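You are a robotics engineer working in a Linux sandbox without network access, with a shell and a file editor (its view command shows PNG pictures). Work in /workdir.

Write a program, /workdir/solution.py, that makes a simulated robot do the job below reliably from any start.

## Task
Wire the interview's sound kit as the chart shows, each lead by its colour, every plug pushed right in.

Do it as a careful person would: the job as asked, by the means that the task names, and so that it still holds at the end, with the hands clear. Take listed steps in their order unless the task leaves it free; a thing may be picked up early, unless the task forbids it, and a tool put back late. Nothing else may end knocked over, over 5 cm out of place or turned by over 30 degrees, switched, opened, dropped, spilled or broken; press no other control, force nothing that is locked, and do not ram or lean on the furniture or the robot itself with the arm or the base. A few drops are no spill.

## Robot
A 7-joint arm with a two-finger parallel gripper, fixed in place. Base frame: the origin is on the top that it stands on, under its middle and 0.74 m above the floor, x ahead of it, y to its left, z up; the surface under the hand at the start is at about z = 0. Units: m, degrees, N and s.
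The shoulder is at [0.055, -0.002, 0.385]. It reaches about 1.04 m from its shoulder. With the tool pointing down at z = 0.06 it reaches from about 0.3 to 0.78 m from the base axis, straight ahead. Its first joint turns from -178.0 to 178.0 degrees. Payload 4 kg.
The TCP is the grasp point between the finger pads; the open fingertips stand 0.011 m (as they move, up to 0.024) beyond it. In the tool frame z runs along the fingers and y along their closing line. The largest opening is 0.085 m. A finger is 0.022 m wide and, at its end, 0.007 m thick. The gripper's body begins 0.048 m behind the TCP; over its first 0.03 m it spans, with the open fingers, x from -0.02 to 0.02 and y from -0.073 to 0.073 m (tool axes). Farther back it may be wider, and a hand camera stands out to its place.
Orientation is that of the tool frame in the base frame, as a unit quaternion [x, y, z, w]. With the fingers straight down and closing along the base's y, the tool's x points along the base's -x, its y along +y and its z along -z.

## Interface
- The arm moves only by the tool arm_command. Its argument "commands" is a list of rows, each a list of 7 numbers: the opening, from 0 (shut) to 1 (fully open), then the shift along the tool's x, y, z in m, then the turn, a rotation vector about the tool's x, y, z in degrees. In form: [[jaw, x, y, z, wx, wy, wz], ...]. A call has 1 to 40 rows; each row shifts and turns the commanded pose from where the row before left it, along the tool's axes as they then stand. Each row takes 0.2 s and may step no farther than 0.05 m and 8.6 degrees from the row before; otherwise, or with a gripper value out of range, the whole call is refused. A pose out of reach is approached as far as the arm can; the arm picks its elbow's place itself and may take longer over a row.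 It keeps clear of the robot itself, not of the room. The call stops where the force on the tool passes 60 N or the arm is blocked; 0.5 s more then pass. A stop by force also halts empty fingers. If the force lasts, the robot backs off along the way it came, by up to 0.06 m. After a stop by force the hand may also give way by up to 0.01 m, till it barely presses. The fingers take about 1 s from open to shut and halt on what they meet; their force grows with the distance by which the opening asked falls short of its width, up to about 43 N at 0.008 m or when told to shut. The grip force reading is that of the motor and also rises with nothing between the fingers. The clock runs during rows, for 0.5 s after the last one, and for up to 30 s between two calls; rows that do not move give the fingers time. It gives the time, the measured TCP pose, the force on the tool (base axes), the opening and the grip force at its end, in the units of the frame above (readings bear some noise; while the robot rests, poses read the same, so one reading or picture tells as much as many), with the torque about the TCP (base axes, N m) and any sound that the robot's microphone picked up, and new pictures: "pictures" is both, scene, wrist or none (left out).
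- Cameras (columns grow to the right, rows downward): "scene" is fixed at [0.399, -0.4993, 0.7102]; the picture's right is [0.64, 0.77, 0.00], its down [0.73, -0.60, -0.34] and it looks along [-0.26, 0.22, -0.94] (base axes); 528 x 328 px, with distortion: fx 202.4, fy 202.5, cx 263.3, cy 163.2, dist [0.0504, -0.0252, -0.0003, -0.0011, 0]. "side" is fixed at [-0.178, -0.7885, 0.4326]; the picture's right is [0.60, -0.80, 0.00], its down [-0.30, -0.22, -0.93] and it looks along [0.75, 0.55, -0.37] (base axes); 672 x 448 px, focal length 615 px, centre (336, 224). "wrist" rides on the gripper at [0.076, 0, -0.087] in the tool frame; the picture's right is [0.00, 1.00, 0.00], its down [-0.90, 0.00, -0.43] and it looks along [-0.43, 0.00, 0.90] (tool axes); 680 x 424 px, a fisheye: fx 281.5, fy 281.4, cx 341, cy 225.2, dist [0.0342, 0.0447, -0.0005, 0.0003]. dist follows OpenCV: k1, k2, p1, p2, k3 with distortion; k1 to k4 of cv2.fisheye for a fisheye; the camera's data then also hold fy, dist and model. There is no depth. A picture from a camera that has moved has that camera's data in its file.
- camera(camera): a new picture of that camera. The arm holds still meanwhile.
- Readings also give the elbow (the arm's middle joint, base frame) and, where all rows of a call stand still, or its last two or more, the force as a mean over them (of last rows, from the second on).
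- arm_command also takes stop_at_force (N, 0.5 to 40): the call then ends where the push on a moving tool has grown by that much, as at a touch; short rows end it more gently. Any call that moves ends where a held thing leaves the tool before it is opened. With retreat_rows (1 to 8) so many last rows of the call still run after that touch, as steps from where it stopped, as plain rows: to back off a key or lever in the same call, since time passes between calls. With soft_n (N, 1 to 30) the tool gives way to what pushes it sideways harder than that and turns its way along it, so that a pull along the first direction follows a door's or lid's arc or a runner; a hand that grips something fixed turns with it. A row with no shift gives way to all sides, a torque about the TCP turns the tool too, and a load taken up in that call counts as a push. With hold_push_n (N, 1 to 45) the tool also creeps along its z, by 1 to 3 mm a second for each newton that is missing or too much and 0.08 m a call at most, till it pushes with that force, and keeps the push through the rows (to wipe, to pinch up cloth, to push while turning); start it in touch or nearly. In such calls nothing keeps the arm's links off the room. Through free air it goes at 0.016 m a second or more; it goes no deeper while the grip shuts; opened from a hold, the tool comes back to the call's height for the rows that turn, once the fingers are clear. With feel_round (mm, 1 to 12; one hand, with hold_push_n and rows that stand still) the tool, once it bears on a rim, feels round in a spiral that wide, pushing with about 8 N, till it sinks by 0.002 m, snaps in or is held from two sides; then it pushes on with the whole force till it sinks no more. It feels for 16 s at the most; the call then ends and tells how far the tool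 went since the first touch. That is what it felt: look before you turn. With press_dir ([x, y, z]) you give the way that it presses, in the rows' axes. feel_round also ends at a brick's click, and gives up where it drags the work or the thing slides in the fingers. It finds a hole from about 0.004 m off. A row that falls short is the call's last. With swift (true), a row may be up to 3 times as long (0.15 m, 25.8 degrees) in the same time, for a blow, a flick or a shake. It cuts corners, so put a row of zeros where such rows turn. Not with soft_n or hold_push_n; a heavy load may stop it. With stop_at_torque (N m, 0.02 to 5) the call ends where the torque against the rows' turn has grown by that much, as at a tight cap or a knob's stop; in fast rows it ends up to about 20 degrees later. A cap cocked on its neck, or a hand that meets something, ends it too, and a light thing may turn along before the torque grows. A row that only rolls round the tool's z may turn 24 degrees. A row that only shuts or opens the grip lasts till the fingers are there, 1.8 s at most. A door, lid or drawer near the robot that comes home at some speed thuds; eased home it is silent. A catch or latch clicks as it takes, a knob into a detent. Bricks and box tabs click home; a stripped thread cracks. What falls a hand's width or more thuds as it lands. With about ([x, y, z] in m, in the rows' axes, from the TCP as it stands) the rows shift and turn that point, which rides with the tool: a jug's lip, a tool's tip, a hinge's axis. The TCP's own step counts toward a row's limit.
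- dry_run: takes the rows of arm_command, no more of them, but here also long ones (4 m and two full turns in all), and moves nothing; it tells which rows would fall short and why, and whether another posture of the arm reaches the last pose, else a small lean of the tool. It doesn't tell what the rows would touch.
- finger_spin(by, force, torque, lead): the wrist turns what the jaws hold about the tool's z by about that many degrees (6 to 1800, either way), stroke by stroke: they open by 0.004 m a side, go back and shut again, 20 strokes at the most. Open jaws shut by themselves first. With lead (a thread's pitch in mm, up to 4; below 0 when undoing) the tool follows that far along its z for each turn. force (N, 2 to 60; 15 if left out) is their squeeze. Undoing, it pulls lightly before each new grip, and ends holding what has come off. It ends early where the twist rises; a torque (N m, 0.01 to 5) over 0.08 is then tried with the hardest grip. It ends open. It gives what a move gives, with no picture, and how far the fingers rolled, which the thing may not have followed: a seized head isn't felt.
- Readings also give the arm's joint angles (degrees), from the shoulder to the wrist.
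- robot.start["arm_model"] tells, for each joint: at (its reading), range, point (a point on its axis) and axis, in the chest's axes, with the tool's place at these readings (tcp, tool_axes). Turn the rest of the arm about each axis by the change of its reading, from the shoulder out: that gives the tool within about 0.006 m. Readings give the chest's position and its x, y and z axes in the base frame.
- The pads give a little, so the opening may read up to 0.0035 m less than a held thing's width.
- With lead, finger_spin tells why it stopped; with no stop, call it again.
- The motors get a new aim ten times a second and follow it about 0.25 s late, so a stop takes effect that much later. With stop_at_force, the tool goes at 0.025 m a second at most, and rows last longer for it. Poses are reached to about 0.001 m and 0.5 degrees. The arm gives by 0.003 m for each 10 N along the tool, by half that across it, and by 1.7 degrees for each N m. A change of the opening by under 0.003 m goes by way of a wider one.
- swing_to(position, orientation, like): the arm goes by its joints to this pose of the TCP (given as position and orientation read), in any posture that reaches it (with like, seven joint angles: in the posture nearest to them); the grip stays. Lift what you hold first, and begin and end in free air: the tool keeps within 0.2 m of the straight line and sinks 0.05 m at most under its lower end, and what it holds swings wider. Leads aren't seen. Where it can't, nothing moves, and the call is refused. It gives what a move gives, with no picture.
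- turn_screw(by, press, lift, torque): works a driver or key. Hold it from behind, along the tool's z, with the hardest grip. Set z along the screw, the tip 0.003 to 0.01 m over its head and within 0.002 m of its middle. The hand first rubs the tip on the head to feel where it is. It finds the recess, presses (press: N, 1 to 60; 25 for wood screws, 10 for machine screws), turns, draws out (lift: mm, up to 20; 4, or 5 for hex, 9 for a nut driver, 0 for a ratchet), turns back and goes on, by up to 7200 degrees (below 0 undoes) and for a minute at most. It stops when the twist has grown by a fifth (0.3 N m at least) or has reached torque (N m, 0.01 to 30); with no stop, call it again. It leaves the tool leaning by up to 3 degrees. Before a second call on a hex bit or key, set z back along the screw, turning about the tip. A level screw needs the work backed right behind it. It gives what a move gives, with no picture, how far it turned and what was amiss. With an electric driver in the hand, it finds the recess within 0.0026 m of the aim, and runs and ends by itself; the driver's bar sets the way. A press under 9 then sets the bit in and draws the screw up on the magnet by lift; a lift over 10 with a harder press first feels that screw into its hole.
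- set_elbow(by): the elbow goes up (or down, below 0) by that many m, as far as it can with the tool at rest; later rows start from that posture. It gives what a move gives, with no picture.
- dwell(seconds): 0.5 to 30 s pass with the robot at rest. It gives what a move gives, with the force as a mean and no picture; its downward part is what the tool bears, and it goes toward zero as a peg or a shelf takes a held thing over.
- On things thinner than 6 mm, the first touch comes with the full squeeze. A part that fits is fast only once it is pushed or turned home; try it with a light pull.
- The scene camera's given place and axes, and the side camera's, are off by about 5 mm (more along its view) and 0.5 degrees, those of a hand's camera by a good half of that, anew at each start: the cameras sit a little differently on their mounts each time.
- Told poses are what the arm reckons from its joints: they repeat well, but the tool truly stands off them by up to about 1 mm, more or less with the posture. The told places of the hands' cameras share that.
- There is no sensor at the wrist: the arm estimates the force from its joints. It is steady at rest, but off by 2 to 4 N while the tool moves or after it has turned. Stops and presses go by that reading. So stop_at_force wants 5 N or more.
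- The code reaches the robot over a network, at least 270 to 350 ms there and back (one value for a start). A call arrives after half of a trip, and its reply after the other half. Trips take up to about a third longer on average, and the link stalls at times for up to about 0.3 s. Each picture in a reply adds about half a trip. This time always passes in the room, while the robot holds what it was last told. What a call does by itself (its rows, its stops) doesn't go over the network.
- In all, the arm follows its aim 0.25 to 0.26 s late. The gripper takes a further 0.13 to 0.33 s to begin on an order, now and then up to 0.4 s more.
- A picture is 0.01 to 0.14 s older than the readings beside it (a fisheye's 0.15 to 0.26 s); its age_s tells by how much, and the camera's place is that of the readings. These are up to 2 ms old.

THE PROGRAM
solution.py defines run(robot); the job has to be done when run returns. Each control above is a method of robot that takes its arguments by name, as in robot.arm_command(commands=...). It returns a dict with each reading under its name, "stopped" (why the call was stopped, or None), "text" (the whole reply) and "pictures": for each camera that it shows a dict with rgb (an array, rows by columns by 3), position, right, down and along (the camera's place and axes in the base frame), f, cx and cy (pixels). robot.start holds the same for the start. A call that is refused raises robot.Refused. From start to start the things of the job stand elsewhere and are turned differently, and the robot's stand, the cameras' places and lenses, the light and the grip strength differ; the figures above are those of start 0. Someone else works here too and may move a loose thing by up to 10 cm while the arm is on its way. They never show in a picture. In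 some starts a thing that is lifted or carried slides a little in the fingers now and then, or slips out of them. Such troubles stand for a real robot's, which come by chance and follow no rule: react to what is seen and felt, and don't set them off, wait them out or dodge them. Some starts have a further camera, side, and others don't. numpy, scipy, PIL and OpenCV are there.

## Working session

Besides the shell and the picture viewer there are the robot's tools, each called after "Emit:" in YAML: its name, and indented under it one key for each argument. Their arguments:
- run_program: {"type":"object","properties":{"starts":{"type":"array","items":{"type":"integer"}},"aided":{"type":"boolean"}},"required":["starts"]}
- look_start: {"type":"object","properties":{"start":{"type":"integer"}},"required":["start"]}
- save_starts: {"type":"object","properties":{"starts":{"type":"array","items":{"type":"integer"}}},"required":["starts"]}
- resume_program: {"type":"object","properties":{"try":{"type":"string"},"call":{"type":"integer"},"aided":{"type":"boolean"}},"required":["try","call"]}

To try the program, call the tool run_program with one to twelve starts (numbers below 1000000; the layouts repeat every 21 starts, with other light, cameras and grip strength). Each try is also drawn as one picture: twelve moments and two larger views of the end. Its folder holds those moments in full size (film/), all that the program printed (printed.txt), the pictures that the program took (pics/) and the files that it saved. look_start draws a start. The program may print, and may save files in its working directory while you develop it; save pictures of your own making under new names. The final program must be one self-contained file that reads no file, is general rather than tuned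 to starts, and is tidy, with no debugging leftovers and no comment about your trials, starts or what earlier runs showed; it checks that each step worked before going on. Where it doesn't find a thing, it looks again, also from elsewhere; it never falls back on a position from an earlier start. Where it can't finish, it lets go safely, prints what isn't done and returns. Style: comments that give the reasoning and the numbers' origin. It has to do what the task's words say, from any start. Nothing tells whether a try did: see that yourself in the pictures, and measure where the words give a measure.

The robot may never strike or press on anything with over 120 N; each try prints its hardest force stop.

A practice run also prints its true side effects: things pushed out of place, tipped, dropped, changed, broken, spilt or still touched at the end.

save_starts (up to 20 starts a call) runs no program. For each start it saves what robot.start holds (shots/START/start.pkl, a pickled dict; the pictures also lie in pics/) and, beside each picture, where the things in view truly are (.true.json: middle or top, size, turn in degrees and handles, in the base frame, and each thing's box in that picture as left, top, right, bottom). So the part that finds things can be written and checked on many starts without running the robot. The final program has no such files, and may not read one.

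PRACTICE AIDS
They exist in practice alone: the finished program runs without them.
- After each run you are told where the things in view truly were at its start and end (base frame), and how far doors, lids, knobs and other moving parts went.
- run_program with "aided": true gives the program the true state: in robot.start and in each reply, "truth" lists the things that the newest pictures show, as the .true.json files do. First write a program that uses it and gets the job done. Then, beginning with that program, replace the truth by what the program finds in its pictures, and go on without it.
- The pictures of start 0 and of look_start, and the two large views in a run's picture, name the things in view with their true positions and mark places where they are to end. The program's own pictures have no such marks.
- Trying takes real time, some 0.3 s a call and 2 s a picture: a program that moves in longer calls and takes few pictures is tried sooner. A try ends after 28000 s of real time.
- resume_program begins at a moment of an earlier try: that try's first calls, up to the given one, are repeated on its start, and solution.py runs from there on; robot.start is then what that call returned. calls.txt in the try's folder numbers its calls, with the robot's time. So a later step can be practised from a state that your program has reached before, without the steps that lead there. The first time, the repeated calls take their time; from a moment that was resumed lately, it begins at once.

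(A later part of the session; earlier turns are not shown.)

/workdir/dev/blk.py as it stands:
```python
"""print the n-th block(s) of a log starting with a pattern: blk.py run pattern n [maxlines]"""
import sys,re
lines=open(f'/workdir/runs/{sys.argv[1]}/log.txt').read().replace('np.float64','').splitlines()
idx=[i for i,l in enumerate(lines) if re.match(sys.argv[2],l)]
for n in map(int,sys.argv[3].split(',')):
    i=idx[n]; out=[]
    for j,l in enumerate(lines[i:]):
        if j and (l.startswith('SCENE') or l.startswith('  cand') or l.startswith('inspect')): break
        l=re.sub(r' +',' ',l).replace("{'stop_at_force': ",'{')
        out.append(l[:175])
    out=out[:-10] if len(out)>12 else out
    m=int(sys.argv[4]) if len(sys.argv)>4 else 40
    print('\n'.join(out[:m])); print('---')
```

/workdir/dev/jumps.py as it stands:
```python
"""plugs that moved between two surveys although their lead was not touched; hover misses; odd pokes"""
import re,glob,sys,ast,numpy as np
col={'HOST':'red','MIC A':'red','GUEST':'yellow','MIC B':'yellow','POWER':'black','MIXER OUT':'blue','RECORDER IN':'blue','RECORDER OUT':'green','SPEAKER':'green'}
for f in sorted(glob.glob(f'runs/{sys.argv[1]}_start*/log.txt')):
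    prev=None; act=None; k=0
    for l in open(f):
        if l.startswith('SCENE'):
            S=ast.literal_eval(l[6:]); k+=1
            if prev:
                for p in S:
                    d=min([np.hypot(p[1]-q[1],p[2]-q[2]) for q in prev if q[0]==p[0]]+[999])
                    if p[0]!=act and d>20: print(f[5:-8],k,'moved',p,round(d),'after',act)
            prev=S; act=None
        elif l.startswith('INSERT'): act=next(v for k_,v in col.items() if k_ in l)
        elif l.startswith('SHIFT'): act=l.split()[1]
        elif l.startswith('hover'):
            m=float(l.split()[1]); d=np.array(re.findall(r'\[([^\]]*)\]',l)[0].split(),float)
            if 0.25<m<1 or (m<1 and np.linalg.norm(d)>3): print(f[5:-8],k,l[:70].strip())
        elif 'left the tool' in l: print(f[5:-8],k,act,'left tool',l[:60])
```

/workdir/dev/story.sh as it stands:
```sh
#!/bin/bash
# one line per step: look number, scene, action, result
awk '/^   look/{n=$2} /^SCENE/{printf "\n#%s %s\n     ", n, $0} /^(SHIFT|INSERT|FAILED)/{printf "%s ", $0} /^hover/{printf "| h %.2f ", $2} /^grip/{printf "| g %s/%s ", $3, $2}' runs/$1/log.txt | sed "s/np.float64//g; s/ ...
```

Emit:
run_program:
  starts: [28,51,32,21,24,35,15,37,17,18,19,20]

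```text
start 28: the program ran to its end; ended at 676 s after 328 calls; force stops 0; side effects: none; picture: runs/009_start28/film.png
truly, at the start (base frame, m): red lead middle [0.479, -0.19, 0.002]; red plug middle [0.404, -0.096, 0.007], turned 24.0 degrees; red plug middle [0.458, -0.072, 0.007], turned 24.0 degrees; yellow lead middle [0.507, -0.063, 0.003]; yellow plug middle [0.4, -0.004, 0.007], turned 43.0 degrees; yellow plug middle [0.444, 0.037, 0.007], turned 43.0 degrees; black lead middle [0.638, 0.105, 0.002]; black plug middle [0.529, 0.118, 0.006], turned 68.0 degrees; black plug middle [0.551, 0.173, 0.006], turned 68.0 degrees; blue lead middle [0.732, 0.2, 0.002]; blue plug middle [0.622, 0.223, 0.006], turned 63.0 degrees; blue plug middle [0.649, 0.276, 0.006], turned 63.0 degrees; green lead middle [0.793, 0.298, 0.002]; green plug middle [0.686, 0.33, 0.006], turned 58.0 degrees; green plug middle [0.718, 0.381, 0.006], turned 58.0 degrees
truly, at the end (base frame, m): red lead middle [0.406, -0.027, 0.022]; red plug middle [0.265, -0.018, 0.038], turned 45.0 degrees; red plug middle [0.398, 0.115, 0.038], turned 45.0 degrees; yellow lead middle [0.466, 0.026, 0.019]; yellow plug middle [0.336, 0.053, 0.038], turned 45.0 degrees; yellow plug middle [0.432, 0.149, 0.038], turned 45.0 degrees; black lead middle [0.592, 0.151, 0.02]; black plug middle [0.473, 0.176, 0.038], turned 45.0 degrees; black plug middle [0.569, 0.272, 0.039], turned 44.0 degrees; blue lead middle [0.638, 0.204, 0.022]; blue plug middle [0.506, 0.211, 0.038], turned 45.0 degrees; blue plug middle [0.631, 0.337, 0.038], turned 45.0 degrees; green lead middle [0.777, 0.333, 0.02]; green plug middle [0.667, 0.373, 0.038], turned 45.0 degrees; green plug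 middle [0.737, 0.443, 0.038], turned 44.0 degrees; wiring chart middle [0.258, 0.351, 0.133], turned 45.0 degrees
All ten plugs are home.

start 51: the program ran to its end; ended at 548 s after 257 calls; force stops 0; side effects: none; picture: runs/009_start51/film.png
truly, at the start (base frame, m): red lead middle [0.504, -0.158, 0.004]; red plug middle [0.383, -0.153, 0.007], turned 75.0 degrees; red plug middle [0.4, -0.102, 0.007], turned 73.0 degrees; yellow lead middle [0.544, -0.113, 0.003]; yellow plug middle [0.441, -0.056, 0.007], turned 46.0 degrees; yellow plug middle [0.476, -0.014, 0.007], turned 48.0 degrees; black lead middle [0.651, 0.057, 0.004]; black plug middle [0.536, 0.06, 0.006], turned 74.0 degrees; black plug middle [0.566, 0.128, 0.007], turned 68.0 degrees; blue lead middle [0.655, 0.073, 0.005]; blue plug middle [0.602, 0.176, 0.006], turned 13.0 degrees; blue plug middle [0.669, 0.182, 0.006], turned 6.0 degrees; green lead middle [0.82, 0.231, 0.002]; green plug middle [0.711, 0.258, 0.006], turned 61.0 degrees; green plug middle [0.741, 0.311, 0.006], turned 61.0 degrees; wiring chart middle [0.349, 0.367, 0.133], turned 47.0 degrees
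truly, at the end (base frame, m): red lead middle [0.442, -0.061, 0.019]; red plug middle [0.3, -0.053, 0.038], turned 45.0 degrees; red plug middle [0.433, 0.08, 0.038], turned 45.0 degrees; yellow lead middle [0.497, -0.013, 0.019]; yellow plug middle [0.371, 0.018, 0.038], turned 45.0 degrees; yellow plug middle [0.467, 0.114, 0.038], turned 45.0 degrees; black lead middle [0.627, 0.116, 0.021]; black plug middle [0.509, 0.14, 0.038], turned 45.0 degrees; black plug middle [0.605, 0.236, 0.039], turned 43.0 degrees; blue lead middle [0.673, 0.169, 0.02]; blue plug middle [0.541, 0.176, 0.038], turned 45.0 degrees; blue plug middle [0.666, 0.301, 0.038], turned 45.0 degrees; green lead middle [0.814, 0.299, 0.021]; green plug middle [0.703, 0.338, 0.038], turned 45.0 degrees; green plug middle [0.773, 0.408, 0.038], turned 45.0 degrees; wiring chart middle [0.349, 0.367, 0.133], turned 47.0 degrees
All ten plugs are home.

start 32: the program ran to its end; ended at 706 s after 329 calls; force stops 0; side effects: none; picture: runs/009_start32/film.png
truly, at the start (base frame, m): red lead middle [0.43, -0.082, 0.003]; red plug middle [0.311, -0.068, 0.007], turned 68.0 degrees; red plug middle [0.333, -0.012, 0.007], turned 68.0 degrees; yellow lead middle [0.59, -0.053, 0.003]; yellow plug middle [0.487, 0.008, 0.007], turned 45.0 degrees; yellow plug middle [0.529, 0.05, 0.007], turned 45.0 degrees; black lead middle [0.552, 0.063, 0.002]; black plug middle [0.442, 0.098, 0.006], turned 34.0 degrees; black plug middle [0.492, 0.132, 0.006], turned 34.0 degrees; blue lead middle [0.753, 0.126, 0.002]; blue plug middle [0.678, 0.21, 0.006], turned 26.0 degrees; blue plug middle [0.732, 0.236, 0.006], turned 26.0 degrees; green lead middle [0.831, 0.36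, 0.002]; green plug middle [0.719, 0.352, 0.006], turned 79.0 degrees; green plug middle [0.731, 0.411, 0.006], turned 79.0 degrees
truly, at the end (base frame, m): red lead middle [0.406, -0.027, 0.022]; red plug middle [0.265, -0.018, 0.038], turned 45.0 degrees; red plug middle [0.398, 0.115, 0.038], turned 45.0 degrees; yellow lead middle [0.463, 0.023, 0.02]; yellow plug middle [0.336, 0.053, 0.038], turned 45.0 degrees; yellow plug middle [0.432, 0.149, 0.038], turned 45.0 degrees; black lead middle [0.578, 0.171, 0.024]; black plug middle [0.569, 0.272, 0.038], turned 44.0 degrees; black plug middle [0.473, 0.176, 0.038], turned 44.0 degrees; blue lead middle [0.638, 0.204, 0.02]; blue plug middle [0.506, 0.211, 0.038], turned 45.0 degrees; blue plug middle [0.631, 0.336, 0.038], turned 45.0 degrees; green lead middle [0.777, 0.333, 0.021]; green plug middle [0.667, 0.373, 0.038], turned 45.0 degrees; green plug middle [0.737, 0.443, 0.038], turned 45.0 degrees; wiring chart middle [0.274, 0.364, 0.133], turned 46.0 degrees
All ten plugs are home.

start 21: the program ran to its end; ended at 887 s after 410 calls; force stops 0; side effects: none; picture: runs/009_start21/film.png
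truly, at the start (base frame, m): red lead middle [0.236, -0.363, 0.003]; red plug middle [0.226, -0.244, 0.007], turned -10.0 degrees; red plug middle [0.285, -0.254, 0.007], turned -10.0 degrees; yellow lead middle [0.357, -0.326, 0.003]; yellow plug middle [0.364, -0.206, 0.007], turned -18.0 degrees; yellow plug middle [0.421, -0.225, 0.007], turned -18.0 degrees; black lead middle [0.54, -0.308, 0.002]; black plug middle [0.493, -0.208, 0.006], turned 9.0 degrees; black plug middle [0.553, -0.198, 0.006], turned 9.0 degrees; blue lead middle [0.644, -0.4, 0.002]; blue plug middle [0.6, -0.297, 0.006], turned 7.0 degrees; blue plug middle [0.66, -0.29, 0.006], turned 7.0 degrees; green lead middle [0.894, -0.302, 0.002]; green plug middle [0.818, -0.22, 0.006], turned 27.0 degrees; green plug middle [0.871, -0.192, 0.006], turned 27.0 degrees
truly, at the end (base frame, m): red lead middle [0.268, -0.255, 0.019]; red plug middle [0.175, -0.15, 0.038], turned 0.0 degrees; red plug middle [0.363, -0.15, 0.038], turned 0.0 degrees; yellow lead middle [0.345, -0.261, 0.019]; yellow plug middle [0.275, -0.15, 0.038], turned 0.0 degrees; yellow plug middle [0.411, -0.15, 0.038], turned 0.0 degrees; black lead middle [0.526, -0.261, 0.019]; black plug middle [0.459, -0.16, 0.038], turned 0.0 degrees; black plug middle [0.595, -0.16, 0.038], turned 0.0 degrees; blue lead middle [0.596, -0.257, 0.022]; blue plug middle [0.507, -0.158, 0.038], turned 0.0 degrees; blue plug middle [0.684, -0.158, 0.038], turned 0.0 degrees; green lead middle [0.785, -0.263, 0.021]; green plug middle [0.736, -0.158, 0.038], turned 0.0 degrees; green plug middle [0.835, -0.158, 0.038], turned 0.0 degrees; wiring chart middle [0.456, 0.119, 0.133], turned -2.0 degrees
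All ten plugs are home.

start 24: the program ran to its end; ended at 693 s after 335 calls; force stops 0; side effects: none; picture: runs/009_start24/film.png
truly, at the start (base frame, m): red lead middle [0.315, -0.43, 0.003]; red plug middle [0.287, -0.313, 0.007], turned 0.0 degrees; red plug middle [0.352, -0.315, 0.007], turned -4.0 degrees; yellow lead middle [0.284, -0.319, 0.003]; yellow plug middle [0.277, -0.199, 0.007], turned -8.0 degrees; yellow plug middle [0.335, -0.21, 0.007], turned -10.0 degrees; black lead middle [0.4, -0.329, 0.002]; black plug middle [0.402, -0.217, 0.006], turned -19.0 degrees; black plug middle [0.459, -0.237, 0.006], turned -19.0 degrees; blue lead middle [0.648, -0.319, 0.002]; blue plug middle [0.644, -0.207, 0.006], turned -14.0 degrees; blue plug middle [0.702, -0.221, 0.006], turned -14.0 degrees; green lead middle [0.776, -0.399, 0.002]; green plug middle [0.752, -0.289, 0.006], turned -3.0 degrees; green plug middle [0.812, -0.292, 0.006], turned -3.0 degrees
truly, at the end (base frame, m): red lead middle [0.282, -0.254, 0.023]; red plug middle [0.175, -0.15, 0.038], turned 0.0 degrees; red plug middle [0.363, -0.15, 0.038], turned 0.0 degrees; yellow lead middle [0.321, -0.256, 0.021]; yellow plug middle [0.275, -0.15, 0.038], turned 0.0 degrees; yellow plug middle [0.411, -0.15, 0.038], turned 0.0 degrees; black lead middle [0.529, -0.261, 0.02]; black plug middle [0.459, -0.16, 0.038], turned 0.0 degrees; black plug middle [0.595, -0.16, 0.038], turned 0.0 degrees; blue lead middle [0.596, -0.256, 0.02]; blue plug middle [0.507, -0.158, 0.038], turned 0.0 degrees; blue plug middle [0.684, -0.158, 0.038], turned 0.0 degrees; green lead middle [0.785, -0.263, 0.02]; green plug middle [0.736, -0.158, 0.038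], turned 0.0 degrees; green plug middle [0.835, -0.158, 0.038], turned 0.0 degrees; wiring chart middle [0.395, 0.113, 0.133], turned -2.0 degrees
All ten plugs are home.

start 35: the program ran to its end; ended at 586 s after 277 calls; force stops 0; side effects: none; picture: runs/009_start35/film.png
truly, at the start (base frame, m): red lead middle [0.347, -0.131, 0.003]; red plug middle [0.254, -0.056, 0.007], turned 37.0 degrees; red plug middle [0.302, -0.02, 0.007], turned 37.0 degrees; yellow lead middle [0.508, 0.057, 0.003]; yellow plug middle [0.403, 0.113, 0.007], turned 49.0 degrees; yellow plug middle [0.442, 0.159, 0.007], turned 46.0 degrees; black lead middle [0.564, 0.118, 0.002]; black plug middle [0.484, 0.195, 0.006], turned 29.0 degrees; black plug middle [0.536, 0.224, 0.006], turned 30.0 degrees; blue lead middle [0.685, 0.084, 0.002]; blue plug middle [0.612, 0.169, 0.006], turned 24.0 degrees; blue plug middle [0.667, 0.194, 0.006], turned 24.0 degrees; green lead middle [0.839, 0.167, -0.001]; green plug middle [0.75, 0.235, 0.006], turned 38.0 degrees; green plug middle [0.798, 0.271, 0.006], turned 38.0 degrees
truly, at the end (base frame, m): red lead middle [0.372, 0.01, 0.02]; red plug middle [0.23, 0.018, 0.038], turned 45.0 degrees; red plug middle [0.363, 0.151, 0.038], turned 45.0 degrees; yellow lead middle [0.428, 0.058, 0.019]; yellow plug middle [0.301, 0.088, 0.038], turned 45.0 degrees; yellow plug middle [0.397, 0.184, 0.038], turned 45.0 degrees; black lead middle [0.556, 0.187, 0.02]; black plug middle [0.438, 0.211, 0.038], turned 45.0 degrees; black plug middle [0.534, 0.307, 0.038], turned 44.0 degrees; blue lead middle [0.602, 0.239, 0.021]; blue plug middle [0.47, 0.247, 0.038], turned 45.0 degrees; blue plug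 middle [0.595, 0.372, 0.038], turned 44.0 degrees; green lead middle [0.741, 0.369, 0.02]; green plug middle [0.632, 0.408, 0.038], turned 44.0 degrees; green plug middle [0.702, 0.479, 0.038], turned 45.0 degrees; wiring chart middle [0.278, 0.436, 0.133], turned 48.0 degrees
All ten plugs are home.

start 15: the program ran to its end; ended at 554 s after 257 calls; force stops 0; side effects: none; picture: runs/009_start15/film.png
truly, at the start (base frame, m): red lead middle [0.485, -0.048, 0.006]; red plug middle [0.364, -0.061, 0.007], turned 84.0 degrees; red plug middle [0.376, -0.004, 0.007], turned 81.0 degrees; yellow lead middle [0.535, 0.017, 0.004]; yellow plug middle [0.43, 0.068, 0.007], turned 51.0 degrees; yellow plug middle [0.461, 0.114, 0.007], turned 51.0 degrees; black lead middle [0.543, 0.119, 0.002]; black plug middle [0.465, 0.197, 0.006], turned 29.0 degrees; black plug middle [0.517, 0.226, 0.006], turned 29.0 degrees; blue lead middle [0.701, 0.267, 0.002]; blue plug middle [0.589, 0.267, 0.006], turned 74.0 degrees; blue plug middle [0.605, 0.324, 0.006], turned 74.0 degrees; green lead middle [0.82, 0.355, 0.002]; green plug middle [0.708, 0.35, 0.006], turned 77.0 degrees; green plug middle [0.721, 0.409, 0.006], turned 77.0 degrees
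truly, at the end (base frame, m): red lead middle [0.37, 0.008, 0.022]; red plug middle [0.23, 0.018, 0.038], turned 45.0 degrees; red plug middle [0.363, 0.15, 0.038], turned 45.0 degrees; yellow lead middle [0.428, 0.058, 0.019]; yellow plug middle [0.301, 0.088, 0.038], turned 45.0 degrees; yellow plug middle [0.397, 0.184, 0.038], turned 45.0 degrees; black lead middle [0.556, 0.187, 0.019]; black plug middle [0.438, 0.211, 0.038], turned 45.0 degrees; black plug middle [0.534, 0.307, 0.038], turned 45.0 degrees; blue lead middle [0.604, 0.24, 0.022]; blue plug middle [0.47, 0.247, 0.038], turned 45.0 degrees; blue plug middle [0.595, 0.372, 0.038], turned 45.0 degrees; green lead middle [0.741, 0.368, 0.02]; green plug middle [0.632, 0.409, 0.038], turned 45.0 degrees; green plug middle [0.702, 0.479, 0.038], turned 45.0 degrees; wiring chart middle [0.251, 0.404, 0.133], turned 49.0 degrees
All ten plugs are home.

start 37: the program ran to its end; ended at 543 s after 257 calls; force stops 0; side effects: none; picture: runs/009_start37/film.png
truly, at the start (base frame, m): red lead middle [0.412, -0.063, 0.003]; red plug middle [0.314, 0.006, 0.007], turned 40.0 degrees; red plug middle [0.359, 0.045, 0.007], turned 40.0 degrees; yellow lead middle [0.548, 0.05, 0.003]; yellow plug middle [0.43, 0.074, 0.007], turned 65.0 degrees; yellow plug middle [0.456, 0.127, 0.007], turned 60.0 degrees; black lead middle [0.629, 0.084, 0.004]; black plug middle [0.542, 0.149, 0.006], turned 40.0 degrees; black plug middle [0.589, 0.189, 0.006], turned 31.0 degrees; blue lead middle [0.601, 0.174, 0.002]; blue plug middle [0.502, 0.222, 0.006], turned 42.0 degrees; blue plug middle [0.539, 0.27, 0.006], turned 49.0 degrees; green lead middle [0.758, 0.251, 0.002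]; green plug middle [0.666, 0.314, 0.006], turned 40.0 degrees; green plug middle [0.712, 0.353, 0.006], turned 40.0 degrees
truly, at the end (base frame, m): red lead middle [0.372, 0.01, 0.02]; red plug middle [0.23, 0.018, 0.038], turned 45.0 degrees; red plug middle [0.363, 0.151, 0.038], turned 45.0 degrees; yellow lead middle [0.428, 0.059, 0.019]; yellow plug middle [0.301, 0.088, 0.038], turned 45.0 degrees; yellow plug middle [0.397, 0.185, 0.038], turned 45.0 degrees; black lead middle [0.557, 0.187, 0.021]; black plug middle [0.438, 0.211, 0.038], turned 45.0 degrees; black plug middle [0.534, 0.307, 0.039], turned 44.0 degrees; blue lead middle [0.602, 0.239, 0.019]; blue plug middle [0.47, 0.247, 0.038], turned 45.0 degrees; blue plug middle [0.595, 0.372, 0.038], turned 45.0 degrees; green lead middle [0.743, 0.37, 0.021]; green plug middle [0.632, 0.409, 0.038], turned 45.0 degrees; green plug middle [0.702, 0.479, 0.038], turned 45.0 degrees; wiring chart middle [0.258, 0.419, 0.133], turned 47.0 degrees
All ten plugs are home.

start 17: the program ran to its end; ended at 857 s after 395 calls; force stops 0; side effects: none; picture: runs/009_start17/film.png
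truly, at the start (base frame, m): red lead middle [0.42, -0.122, 0.003]; red plug middle [0.338, -0.034, 0.007], turned 29.0 degrees; red plug middle [0.39, -0.005, 0.007], turned 29.0 degrees; yellow lead middle [0.537, -0.07, 0.003]; yellow plug middle [0.445, 0.008, 0.007], turned 35.0 degrees; yellow plug middle [0.494, 0.043, 0.007], turned 35.0 degrees; black lead middle [0.644, 0.06, 0.002]; black plug middle [0.542, 0.101, 0.006], turned 52.0 degrees; black plug middle [0.579, 0.148, 0.006], turned 52.0 degrees; blue lead middle [0.792, 0.148, 0.002]; blue plug middle [0.68, 0.164, 0.006], turned 66.0 degrees; blue plug middle [0.704, 0.219, 0.006], turned 66.0 degrees; green lead middle [0.895, 0.338, 0.002]; green plug middle [0.783, 0.335, 0.006], turned 76.0 degrees; green plug middle [0.797, 0.393, 0.006], turned 76.0 degrees; wiring chart middle [0.291, 0.379, 0.133], turned 46.0 degrees
truly, at the end (base frame, m): red lead middle [0.406, -0.028, 0.022]; red plug middle [0.265, -0.018, 0.038], turned 45.0 degrees; red plug middle [0.399, 0.114, 0.038], turned 45.0 degrees; yellow lead middle [0.464, 0.024, 0.019]; yellow plug middle [0.336, 0.053, 0.038], turned 45.0 degrees; yellow plug middle [0.432, 0.149, 0.038], turned 45.0 degrees; black lead middle [0.592, 0.152, 0.019]; black plug middle [0.473, 0.176, 0.038], turned 45.0 degrees; black plug middle [0.569, 0.272, 0.038], turned 45.0 degrees; blue lead middle [0.638, 0.204, 0.021]; blue plug middle [0.506, 0.211, 0.038], turned 45.0 degrees; blue plug middle [0.631, 0.336, 0.038], turned 45.0 degrees; green lead middle [0.776, 0.333, 0.021]; green plug middle [0.667, 0.373, 0.038], turned 45.0 degrees; green plug middle [0.737, 0.443, 0.038], turned 45.0 degrees; wiring chart middle [0.291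, 0.379, 0.133], turned 46.0 degrees
All ten plugs are home.

start 18: the program ran to its end; ended at 701 s after 325 calls; force stops 0; side effects: none; picture: runs/009_start18/film.png
truly, at the start (base frame, m): red lead middle [0.448, -0.166, 0.003]; red plug middle [0.339, -0.116, 0.007], turned 51.0 degrees; red plug middle [0.377, -0.07, 0.007], turned 51.0 degrees; yellow lead middle [0.563, 0.011, 0.004]; yellow plug middle [0.438, 0.017, 0.007], turned 77.0 degrees; yellow plug middle [0.463, 0.067, 0.007], turned 77.0 degrees; black lead middle [0.618, 0.052, 0.004]; black plug middle [0.533, 0.119, 0.006], turned 35.0 degrees; black plug middle [0.576, 0.155, 0.006], turned 36.0 degrees; blue lead middle [0.722, 0.179, 0.002]; blue plug middle [0.623, 0.232, 0.006], turned 46.0 degrees; blue plug middle [0.664, 0.275, 0.006], turned 46.0 degrees; green lead middle [0.848, 0.268, 0.002]; green plug middle [0.771, 0.35, 0.006], turned 27.0 degrees; green plug middle [0.824, 0.378, 0.006], turned 27.0 degrees; wiring chart middle [0.346, 0.425, 0.133], turned 44.0 degrees
truly, at the end (base frame, m): red lead middle [0.406, -0.026, 0.019]; red plug middle [0.265, -0.018, 0.038], turned 45.0 degrees; red plug middle [0.398, 0.115, 0.038], turned 45.0 degrees; yellow lead middle [0.477, 0.053, 0.02]; yellow plug middle [0.336, 0.053, 0.038], turned 45.0 degrees; yellow plug middle [0.432, 0.149, 0.038], turned 45.0 degrees; black lead middle [0.576, 0.141, 0.021]; black plug middle [0.473, 0.176, 0.038], turned 44.0 degrees; black plug middle [0.569, 0.272, 0.038], turned 45.0 degrees; blue lead middle [0.638, 0.204, 0.021]; blue plug middle [0.506, 0.211, 0.038], turned 45.0 degrees; blue plug middle [0.631, 0.336, 0.038], turned 45.0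 degrees; green lead middle [0.777, 0.333, 0.02]; green plug middle [0.667, 0.373, 0.038], turned 45.0 degrees; green plug middle [0.737, 0.443, 0.038], turned 44.0 degrees
All ten plugs are home.

start 19: the program ran to its end; ended at 852 s after 392 calls; force stops 0; side effects: none; picture: runs/009_start19/film.png
truly, at the start (base frame, m): red lead middle [0.198, -0.391, 0.003]; red plug middle [0.169, -0.274, 0.007], turned -1.0 degrees; red plug middle [0.229, -0.275, 0.007], turned -1.0 degrees; yellow lead middle [0.322, -0.34, 0.003]; yellow plug middle [0.275, -0.229, 0.007], turned 8.0 degrees; yellow plug middle [0.335, -0.221, 0.007], turned 8.0 degrees; black lead middle [0.446, -0.387, 0.002]; black plug middle [0.454, -0.277, 0.006], turned -20.0 degrees; black plug middle [0.51, -0.298, 0.006], turned -20.0 degrees; blue lead middle [0.551, -0.409, 0.002]; blue plug middle [0.556, -0.296, 0.006], turned -18.0 degrees; blue plug middle [0.613, -0.315, 0.006], turned -18.0 degrees; green lead middle [0.796, -0.315, 0.002]; green plug middle [0.799, -0.203, 0.006], turned -17.0 degrees; green plug middle [0.856, -0.22, 0.006], turned -17.0 degrees; wiring chart middle [0.463, 0.105, 0.133], turned -3.0 degrees
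truly, at the end (base frame, m): red lead middle [0.267, -0.255, 0.019]; red plug middle [0.175, -0.15, 0.038], turned 0.0 degrees; red plug middle [0.363, -0.15, 0.038], turned 0.0 degrees; yellow lead middle [0.357, -0.259, 0.02]; yellow plug middle [0.275, -0.15, 0.038], turned 1.0 degrees; yellow plug middle [0.411, -0.15, 0.038], turned 0.0 degrees; black lead middle [0.525, -0.261, 0.02]; black plug middle [0.459, -0.16, 0.038], turned 0.0 degrees; black plug middle [0.595, -0.16, 0.039], turned -1.0 degrees; blue lead middle [0.596, -0.258, 0.022]; blue plug middle [0.507, -0.158, 0.038], turned 0.0 degrees; blue plug middle [0.684, -0.158, 0.038], turned 0.0 degrees; green lead middle [0.785, -0.264, 0.02]; green plug middle [0.736, -0.158, 0.038], turned 0.0 degrees; green plug middle [0.835, -0.158, 0.038], turned -1.0 degrees; wiring chart middle [0.463, 0.105, 0.133], turned -3.0 degrees
All ten plugs are home.

start 20: the program ran to its end; ended at 756 s after 346 calls; force stops 0; side effects: none; picture: runs/009_start20/film.png
truly, at the start (base frame, m): red lead middle [0.197, -0.366, 0.003]; red plug middle [0.173, -0.249, 0.007], turned -3.0 degrees; red plug middle [0.232, -0.252, 0.007], turned -3.0 degrees; yellow lead middle [0.339, -0.366, 0.003]; yellow plug middle [0.289, -0.257, 0.007], turned 10.0 degrees; yellow plug middle [0.348, -0.246, 0.007], turned 10.0 degrees; black lead middle [0.505, -0.392, 0.002]; black plug middle [0.448, -0.297, 0.006], turned 15.0 degrees; black plug middle [0.506, -0.282, 0.006], turned 15.0 degrees; blue lead middle [0.643, -0.333, 0.002]; blue plug middle [0.611, -0.225, 0.006], turned 1.0 degrees; blue plug middle [0.671, -0.224, 0.006], turned 1.0 degrees; green lead middle [0.867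, -0.353, 0.002]; green plug middle [0.798, -0.264, 0.006], turned 22.0 degrees; green plug middle [0.853, -0.242, 0.006], turned 22.0 degrees; wiring chart middle [0.453, 0.106, 0.133], turned 1.0 degrees
truly, at the end (base frame, m): red lead middle [0.267, -0.256, 0.022]; red plug middle [0.175, -0.15, 0.038], turned 0.0 degrees; red plug middle [0.363, -0.15, 0.038], turned 0.0 degrees; yellow lead middle [0.346, -0.261, 0.019]; yellow plug middle [0.275, -0.15, 0.038], turned 0.0 degrees; yellow plug middle [0.411, -0.15, 0.038], turned 0.0 degrees; black lead middle [0.525, -0.261, 0.02]; black plug middle [0.459, -0.16, 0.038], turned 0.0 degrees; black plug middle [0.595, -0.16, 0.038], turned -1.0 degrees; blue lead middle [0.596, -0.257, 0.022]; blue plug middle [0.507, -0.158, 0.038], turned 0.0 degrees; blue plug middle [0.684, -0.158, 0.038], turned 0.0 degrees; green lead middle [0.785, -0.264, 0.021]; green plug middle [0.736, -0.158, 0.038], turned 0.0 degrees; green plug middle [0.835, -0.158, 0.038], turned 0.0 degrees; wiring chart middle [0.453, 0.106, 0.133], turned 1.0 degrees
All ten plugs are home.
```

```bash
cd /workdir; mkdir -p keep && cp -r src keep/src_009; cat > dev/tally.sh <<'E'
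#!/bin/bash
for d in runs/$1_*; do echo "${d:5} ins $(grep -c ^INSERT $d/log.txt) fail $(grep -c ^FAILED $d/log.txt) shift $(grep -c ^SHIFT $d/log.txt) pokes $(grep -c ^poke $d/log.txt) pull $(grep -c ^pull $d/log.txt) scenes $(grep -c ^SCENE $d/log.txt) stops $(grep -c 'stopped in' $d/log.txt) short: $(grep ^inspect $d/log.txt | awk '{if(m==""||$NF>m)m=$NF; if($(NF-6)>0){} } END{printf "%.1f (%d)", m, NR}')"; done
E
chmod +x dev/tally.sh; dev/tally.sh 009; python3 dev/jumps.py 009; for s in 21 17 19; do echo == $s; dev/story.sh 009_start$s | grep -v "^#" | grep -v "^ INSERT.*g 0.01[0-9]*/0.01[24] $" | cut -c1-150; done
```

```text
009_start15 ins 10 fail 0 shift 0 pokes 10 pull 0 scenes 10 stops 7 short: 1.1 (10)
009_start17 ins 10 fail 0 shift 7 pokes 18 pull 0 scenes 17 stops 5 short: 1.9 (10)
009_start18 ins 10 fail 0 shift 4 pokes 10 pull 0 scenes 14 stops 6 short: 0.5 (10)
009_start19 ins 11 fail 1 shift 6 pokes 11 pull 1 scenes 17 stops 8 short: 0.7 (10)
009_start20 ins 10 fail 0 shift 5 pokes 10 pull 0 scenes 15 stops 7 short: 0.9 (10)
009_start21 ins 12 fail 2 shift 5 pokes 16 pull 2 scenes 17 stops 10 short: 1.1 (10)
009_start24 ins 10 fail 0 shift 4 pokes 12 pull 0 scenes 14 stops 7 short: 0.9 (10)
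009_start28 ins 10 fail 0 shift 4 pokes 10 pull 0 scenes 14 stops 8 short: 0.9 (10)
009_start32 ins 10 fail 0 shift 4 pokes 10 pull 0 scenes 14 stops 8 short: 0.3 (10)
009_start35 ins 10 fail 0 shift 1 pokes 10 pull 0 scenes 11 stops 9 short: 0.9 (10)
009_start37 ins 10 fail 0 shift 0 pokes 10 pull 0 scenes 10 stops 4 short: 0.5 (10)
009_start51 ins 10 fail 0 shift 0 pokes 10 pull 0 scenes 10 stops 6 short: 0.5 (10)
009_start18 2 moved ('yellow', -72, -66, 38) 33 after black
009_start21 8 moved ('yellow', -162, -59, 56) 34 after red
009_start28 5 moved ('red', -170, -228, -106) 49 after yellow
009_start28 12 green left tool    cmd 2  t 578.2 [336.8 -56.8  26.8] [ 7.6  8.2 17.7] [1.6,
009_start32 6 moved ('yellow', 59, -203, -49) 98 after black
009_start32 11 green left tool    cmd 2  t 563.7 [363.  -51.6  33.6] [-1.3  8.2 18.1] [-2.3
009_start37 10 moved ('black', 173, -117, -53) 48 after blue
009_start51 2 moved ('red', -243, -88, 40) 39 after yellow
== 21

 SHIFT Y 0.25 [-0.079 -0.0584] (-0.016 0 8 0 0.006) -> [-0.189 -0.075] 0.0 | h 0.01 | g 0.0135/0.014 
 INSERT GUEST OUT [-0.1916 -0.0712] (-0.016 0 12 0 0.004) | h 0.02 | g 0.0135/0.014 FAILED GUEST OUT 
 INSERT GUEST OUT [-0.1916 -0.0743] (-0.016 0 12 0 0.004) | h 0.02 | g 0.0135/0.014 FAILED GUEST OUT 
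 SHIFT B 0.3 [ 0.1483 -0.1383] (-0.028 0 8 0 0.006) -> [ 0.1883 -0.135] 0.0 | h 0.02 | g 0.012/0.012 
 SHIFT Y 0.7 [-0.1624 -0.0585] (-0.028 0 8 0 0.006) -> [-0.1624 -0.105] 6.2948 | h 0.03 | g 0.0135/0.014 
 SHIFT G 0.72 [ 0.3842 -0.0776] (-0.016 0 -12 12 0.006) -> [ 0.2842 -0.075] 0.0 | h 0.10 | g 0.0117/0.012 
 SHIFT G 1.12 [ 0.4304 -0.0483] (-0.028 -35 32 0 0.003) -> [ 0.3604 -0.075] -50.1431 | h 0.09 | g 0.0057/0.012 
== 17

 SHIFT Y 0.09 [-0.1252 -0.1117] (-0.016 0 8 0 0.006) -> [-0.1352 -0.145] 0.0 | h 0.01 | g 0.0135/0.014 
 SHIFT K 0.28 [ 0.1035 -0.0795] (-0.016 0 8 0 0.003) -> [ 0.1335 -0.075] 0.0 | h 0.04 | g 0.012/0.012 
 SHIFT R 0.14 [-0.1645 -0.0919] (-0.016 0 8 0 0.006) -> [-0.1245 -0.075] 0.0 | h 0.02 | g 0.0135/0.014 
 SHIFT G 0.6 [ 0.3568 -0.1252] (-0.016 0 -24 0 0.006) -> [ 0.2668 -0.115] -20.0 | h 0.11 | g 0.012/0.012 
 SHIFT Y 0.89 [-0.139 -0.1371] (0.016 0 8 0 0.006) -> [-0.159 -0.095] 5.2767 | h 0.01 | g 0.0063/0.0064 
 SHIFT G 1.04 [ 0.4038 -0.0906] (-0.016 -35 32 0 0.006) -> [ 0.3138 -0.165] -58.9796 | h 0.14 
 SHIFT G 1.64 [ 0.4038 -0.0903] (-0.028 -35 32 0 0.006) -> [ 0.3138 -0.165] -58.8649 | h 0.10 | g 0.006/0.012 
== 19

 SHIFT R 0.17 [-0.174 -0.1149] (-0.016 0 8 0 0.006) -> [-0.104 -0.105] 0.0 | h 0.02 | g 0.0137/0.014 
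 SHIFT B 0.19 [ 0.1396 -0.154] (-0.016 0 8 0 0.006) -> [ 0.0696 -0.095] 10.6616 | h 0.02 | g 0.0115/0.012 
 INSERT MIXER OUT [ 0.0689 -0.0918] (-0.016 0 12 0 0.004) | h 0.03 | g 0.0118/0.012 FAILED MIXER OUT 
 SHIFT K 0.07 [ 0.1308 -0.121] (-0.016 0 8 0 0.006) -> [ 0.1608 -0.105] -8.9007 | h 0.20 | g 0.0118/0.012 
 SHIFT G 0.88 [ 0.4216 -0.0756] (-0.016 -35 32 0 0.006) -> [ 0.3616 -0.075] -56.198 | h 0.07 | g 0.0118/0.012 
 SHIFT R 1.01 [-0.1044 -0.1019] (0.016 0 8 0 0.006) -> [-0.1444 -0.155] 0.0 | h 0.02 | g 0.0063/0.0064 
 SHIFT R 1.26 [-0.1494 -0.145] (-0.028 0 8 0 0.006) -> [-0.0794 -0.115] -5.9957 | h 0.02 | g 0.0137/0.014 
```

View /workdir/runs/009_start21/film.png

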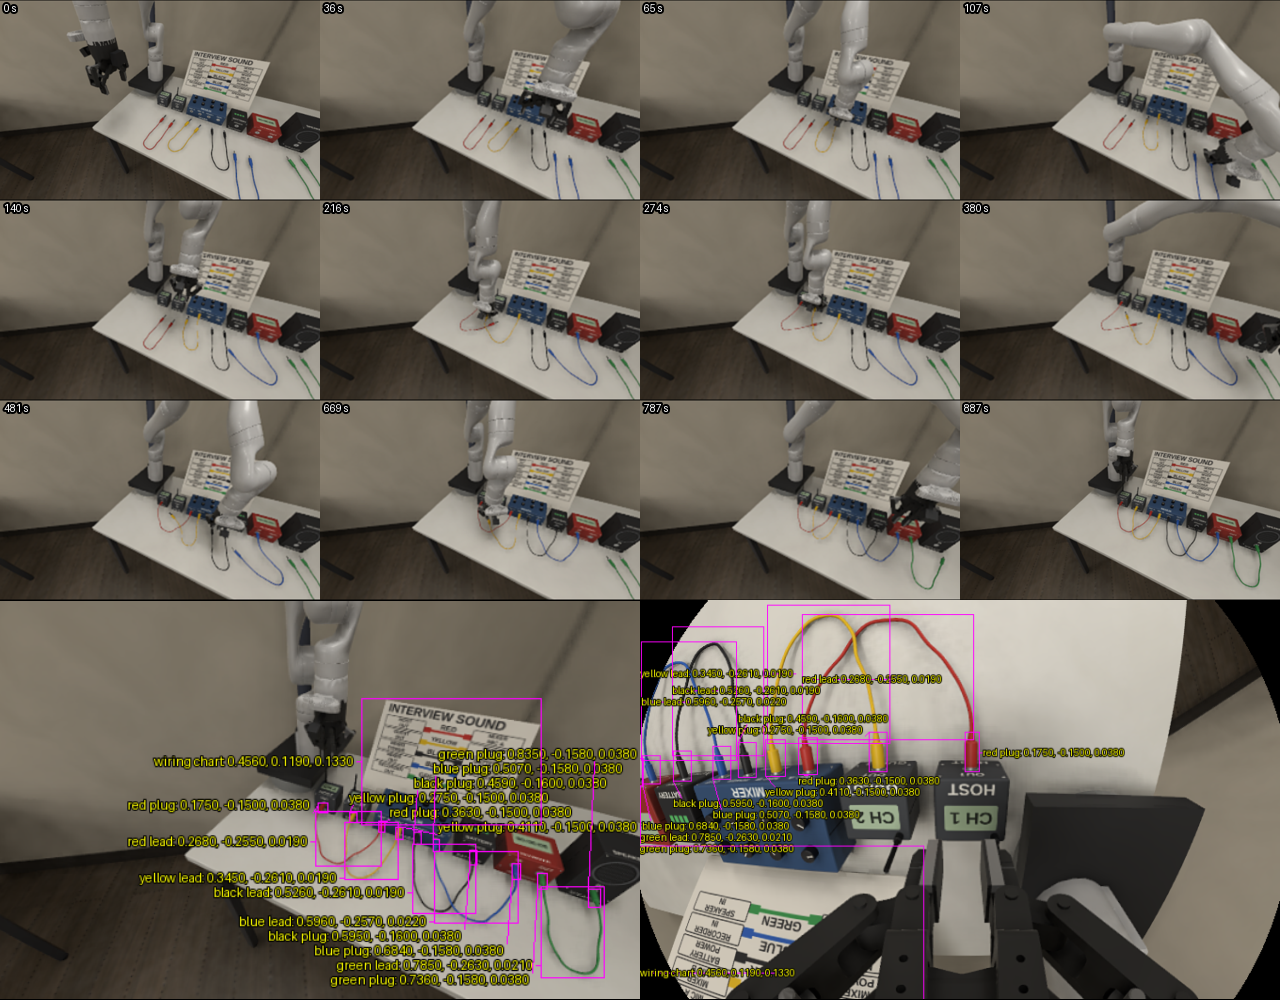

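```bash
cd /workdir && python3 dev/blk.py 009_start21 "INSERT GUEST" 0 34 | cut -c1-130; python3 dev/blk.py 009_start19 "INSERT MIXER OUT" 0 26| cut -c1-130; for s in 17 24; do grep -E "^(INSERT|poke|push)" runs/009_start$s/log.txt | awk '/^INSERT/{if(n>1)print b; b=$0; n=0; next} {b=b "\n  " $0} /^poke/{n++} END{if(n>1)print b}' | cut -c1-100; done
```

```text
INSERT GUEST OUT [-0.1916 -0.0712 0.007 ] (-0.016, 0, 12, 0, 0.004)
 cmd 21 t 245.8 [-184.2 -86. 75.6] [31.9 11.9 -0.2] [0.3, -1.4, -0.5] 0.0225 
 look 36
hover 0.018 [-0.5284 -0.753 0. ] -0.5694 [-0.8452 -1.6672 0.3386]
 cmd 13 {12} t 249.9 [-189.4 -77.4 26.7] [31.4 11.9 -0.2] [0.5, 0.5, 0.6] 0.0225 
 cmd 2 t 251.8 [-189.3 -77.5 26.9] [31.4 11.9 -0.2] [0.3, 0.3, 1.2] 0.0135 
grip 0.014 0.0135 [ 0.2476 -1.1345 0.546 ]
 look 37
 cmd 24 {12} t 258.5 [-160.4 -59.7 59.5] [ 0.4 11.8 -0.1] [-0.1, -0.4, -1.0] 0.0135 
 look 38
 cmd 3 t 260.5 [-159.5 -55.5 58.5] [-0.1 11.8 -0.2] [-0.6, -0.6, -0.3] 0.0135 
 cmd 8 {24} t 263.0 [-158.8 -47.9 59.8] [-0.1 11. 0.5] [-3.3, -13.6, 1.6] 0.0135 
poke [ 0.5165 0. -0.0236] [1.4 3. 1.2]
 cmd 3 t 264.5 [-159.5 -55.5 55.8] [-0. 12.1 0.2] [-0.4, 0.6, -0.6] 0.0135 
 cmd 8 {24} t 267.0 [-159. -49.6 56.8] [-0.2 10.7 0.5] [-3.3, -15.4, 2.1] 0.0135 
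poke [ 0.5165 0. -1.8236] [ 1.3 1.2 -2.1]
 cmd 3 t 268.5 [-159.6 -54.9 58.9] [-0.1 11.9 -0.1] [0.6, 0.2, -1.0] 0.0135 
 cmd 8 {24} t 271.0 [-159.5 -41.4 60.2] [-0.1 11.9 -0.1] [-0.7, -4.9, 3.7] 0.0135 
poke [0.5165 0. 1.7764] [0.5 9.8 2.4]
 cmd 17 {24} t 273.8 [-159.5 -36.8 61.2] [-0.4 10.5 0. ] [-0.2, -0.5, -1.2] 0.0135 stopped in row 10: the force on the tool change
push 24 [ 0.9 13.9 2.1] False
 cmd 19 {34} t 277.3 [-159.7 -25.2 58.9] [-0.2 9.4 -0. ] [2.4, 12.8, -2.0] 0.0141 stopped in row 13: the force on the tool changed
push 34 [ 0.5 25.1 -1.2] False
 cmd 3 t 278.8 [-159.4 -30. 59. ] [-0.1 11.5 -0. ] [1.0, 11.5, -6.1] 0.0141 
pull [ 0.7 21.1 0.8]
 cmd 12 t 282.1 [-158.6 -86.4 60.3] [-0.1 11.2 0.2] [0.8, 1.9, 1.2] 0.0141 
 cmd 28 {12} t 288.5 [-189.9 -76.4 28.6] [31.1 12.1 0.2] [-0.2, 1.2, -1.8] 0.0141 
 cmd 2 t 289.8 [-190.1 -76.4 29.7] [31.1 12.1 0.2] [0.3, 0.5, -3.2] 0.0141 
 cmd 2 t 291.4 [-190. -76.4 29.7] [31.1 12.1 0.2] [-0.2, 0.5, -2.5] 0.0216 
 cmd 8 t 293.9 [-185.1 -85.8 151.8] [31.1 12. 0.1] [-0.6, 1.7, -2.7] 0.0216 
FAILED GUEST OUT
---
INSERT MIXER OUT [ 0.0689 -0.0918 0.006 ] (-0.016, 0, 12, 0, 0.004)
 cmd 16 t 449.9 [ 79. -104.1 75.2] [38.8 11.9 -0.1] [0.8, -0.5, -0.8] 0.0196 
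 look 66
hover 0.0299 [ 0.3206 -0.2397 0. ] -0.8103 [ 0.2799 -0.097 -0.07 ]
 cmd 12 {12} t 453.8 [ 72.6 -95.6 26.7] [38.4 12.1 0.3] [-1.5, 1.1, -0.4] 0.0196 
 cmd 2 t 455.7 [ 72.7 -95.7 26.9] [38.4 12.1 0.3] [-1.4, 0.1, -0.2] 0.0118 
grip 0.012 0.0118 [0.3286 0.6444 0.5374]
 look 67
 cmd 27 {12} t 463.1 [ 71.5 -41.7 59.4] [ 0.3 12.3 -0.1] [-0.6, -0.4, 1.4] 0.0115 
 look 68
 cmd 3 t 465.3 [ 73. -37. 58.7] [ 0.3 12.3 -0.1] [0.7, -0.2, -2.1] 0.0115 
 cmd 8 {24} t 467.8 [ 71.9 -25.9 60.2] [-0.4 11.4 0.3] [-0.5, -3.8, 3.5] 0.0115 
poke [ 0.3426 0. -0.0438] [0.3 7.9 0.9]
 cmd 14 {24} t 471.1 [ 71.6 -23.3 60.9] [-1. 9.9 0.6] [-1.7, -1.8, 0.5] 0.0115 stopped in row 12: the force on the tool changed by
push 24 [0.4 9.9 0.7] False
 cmd 15 {34} t 474.4 [ 71.5 -21.5 61.1] [-1.1 9.4 0.2] [1.5, -1.0, -0.8] 0.0115 stopped in row 12: the force on the tool changed b
push 34 [ 0.3 11.5 0.6] False
 cmd 4 t 476.1 [ 72.2 -22.6 59.9] [ 0.1 12.3 0.1] [2.2, 6.7, 1.3] 0.0115 
pull [ 0.2 11.5 1.1]
 cmd 9 t 478.8 [ 72.3 -64.8 60.3] [-0.2 11.4 0.2] [1.6, 0.4, -1.6] 0.0115 
 cmd 28 {12} t 485.3 [ 72.4 -97.4 28.1] [38.2 12. 0. ] [-0.4, 0.8, 0.8] 0.0115 
 cmd 2 t 486.5 [ 72.2 -98.4 29.4] [38.2 12. 0. ] [-0.2, -0.5, 1.0] 0.0115 
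 cmd 2 t 488.2 [ 72.2 -98.3 29.2] [38.2 12. 0. ] [-0.3, -0.2, 1.9] 0.0196 
 cmd 8 t 490.7 [ 78.3 -107.6 151.2] [38.2 11.9 -0. ] [-1.1, -2.5, 1.7] 0.0196 
FAILED MIXER OUT
---
INSERT MIXER MIC A [-0.1209 -0.0688  0.007 ] (-0.016, 0, 12, 0, 0.004)
  poke [ 0.3097  0.     -0.0827] [ 0.3  1.2 -0.3]
  poke [ 0.3097  0.     -1.8827] [ 0.3  1.1 -2.8]
  poke [0.3097 0.     1.7173] [1.2 2.4 2.4]
  poke [-1.2491  0.      0.8173] [-0.4  1.3  0.5]
  poke [1.8685 0.     0.8173] [ 1.7  1.3 -0.1]
  poke [-1.2491  0.     -0.9827] [-1.1  1.1 -2. ]
  poke [ 1.8685  0.     -0.9827] [ 2.5  1.2 -2. ]
  poke [ 0.3097  0.     -3.5827] [ 0.8  1.3 -3.6]
  poke [0.3097 0.     3.4173] [0.6 9.5 3.4]
  push 24 [ 0.6 34.7  0.4] True
INSERT HOST OUT [-0.1486 -0.1775  0.007 ] (-0.016, 0, 12, 0, 0.004)
  poke [0.2003 0.     0.    ] [1.  2.  0.7]
  poke [ 0.2003  0.     -1.8   ] [ 0.9  0.8 -2. ]
  poke [0.2003 0.     1.8   ] [0.8 9.5 2.2]
  push 24 [ 0.6 18.5  0.5] False
  push 34 [ 0.5 31.1 -1.2] True
```

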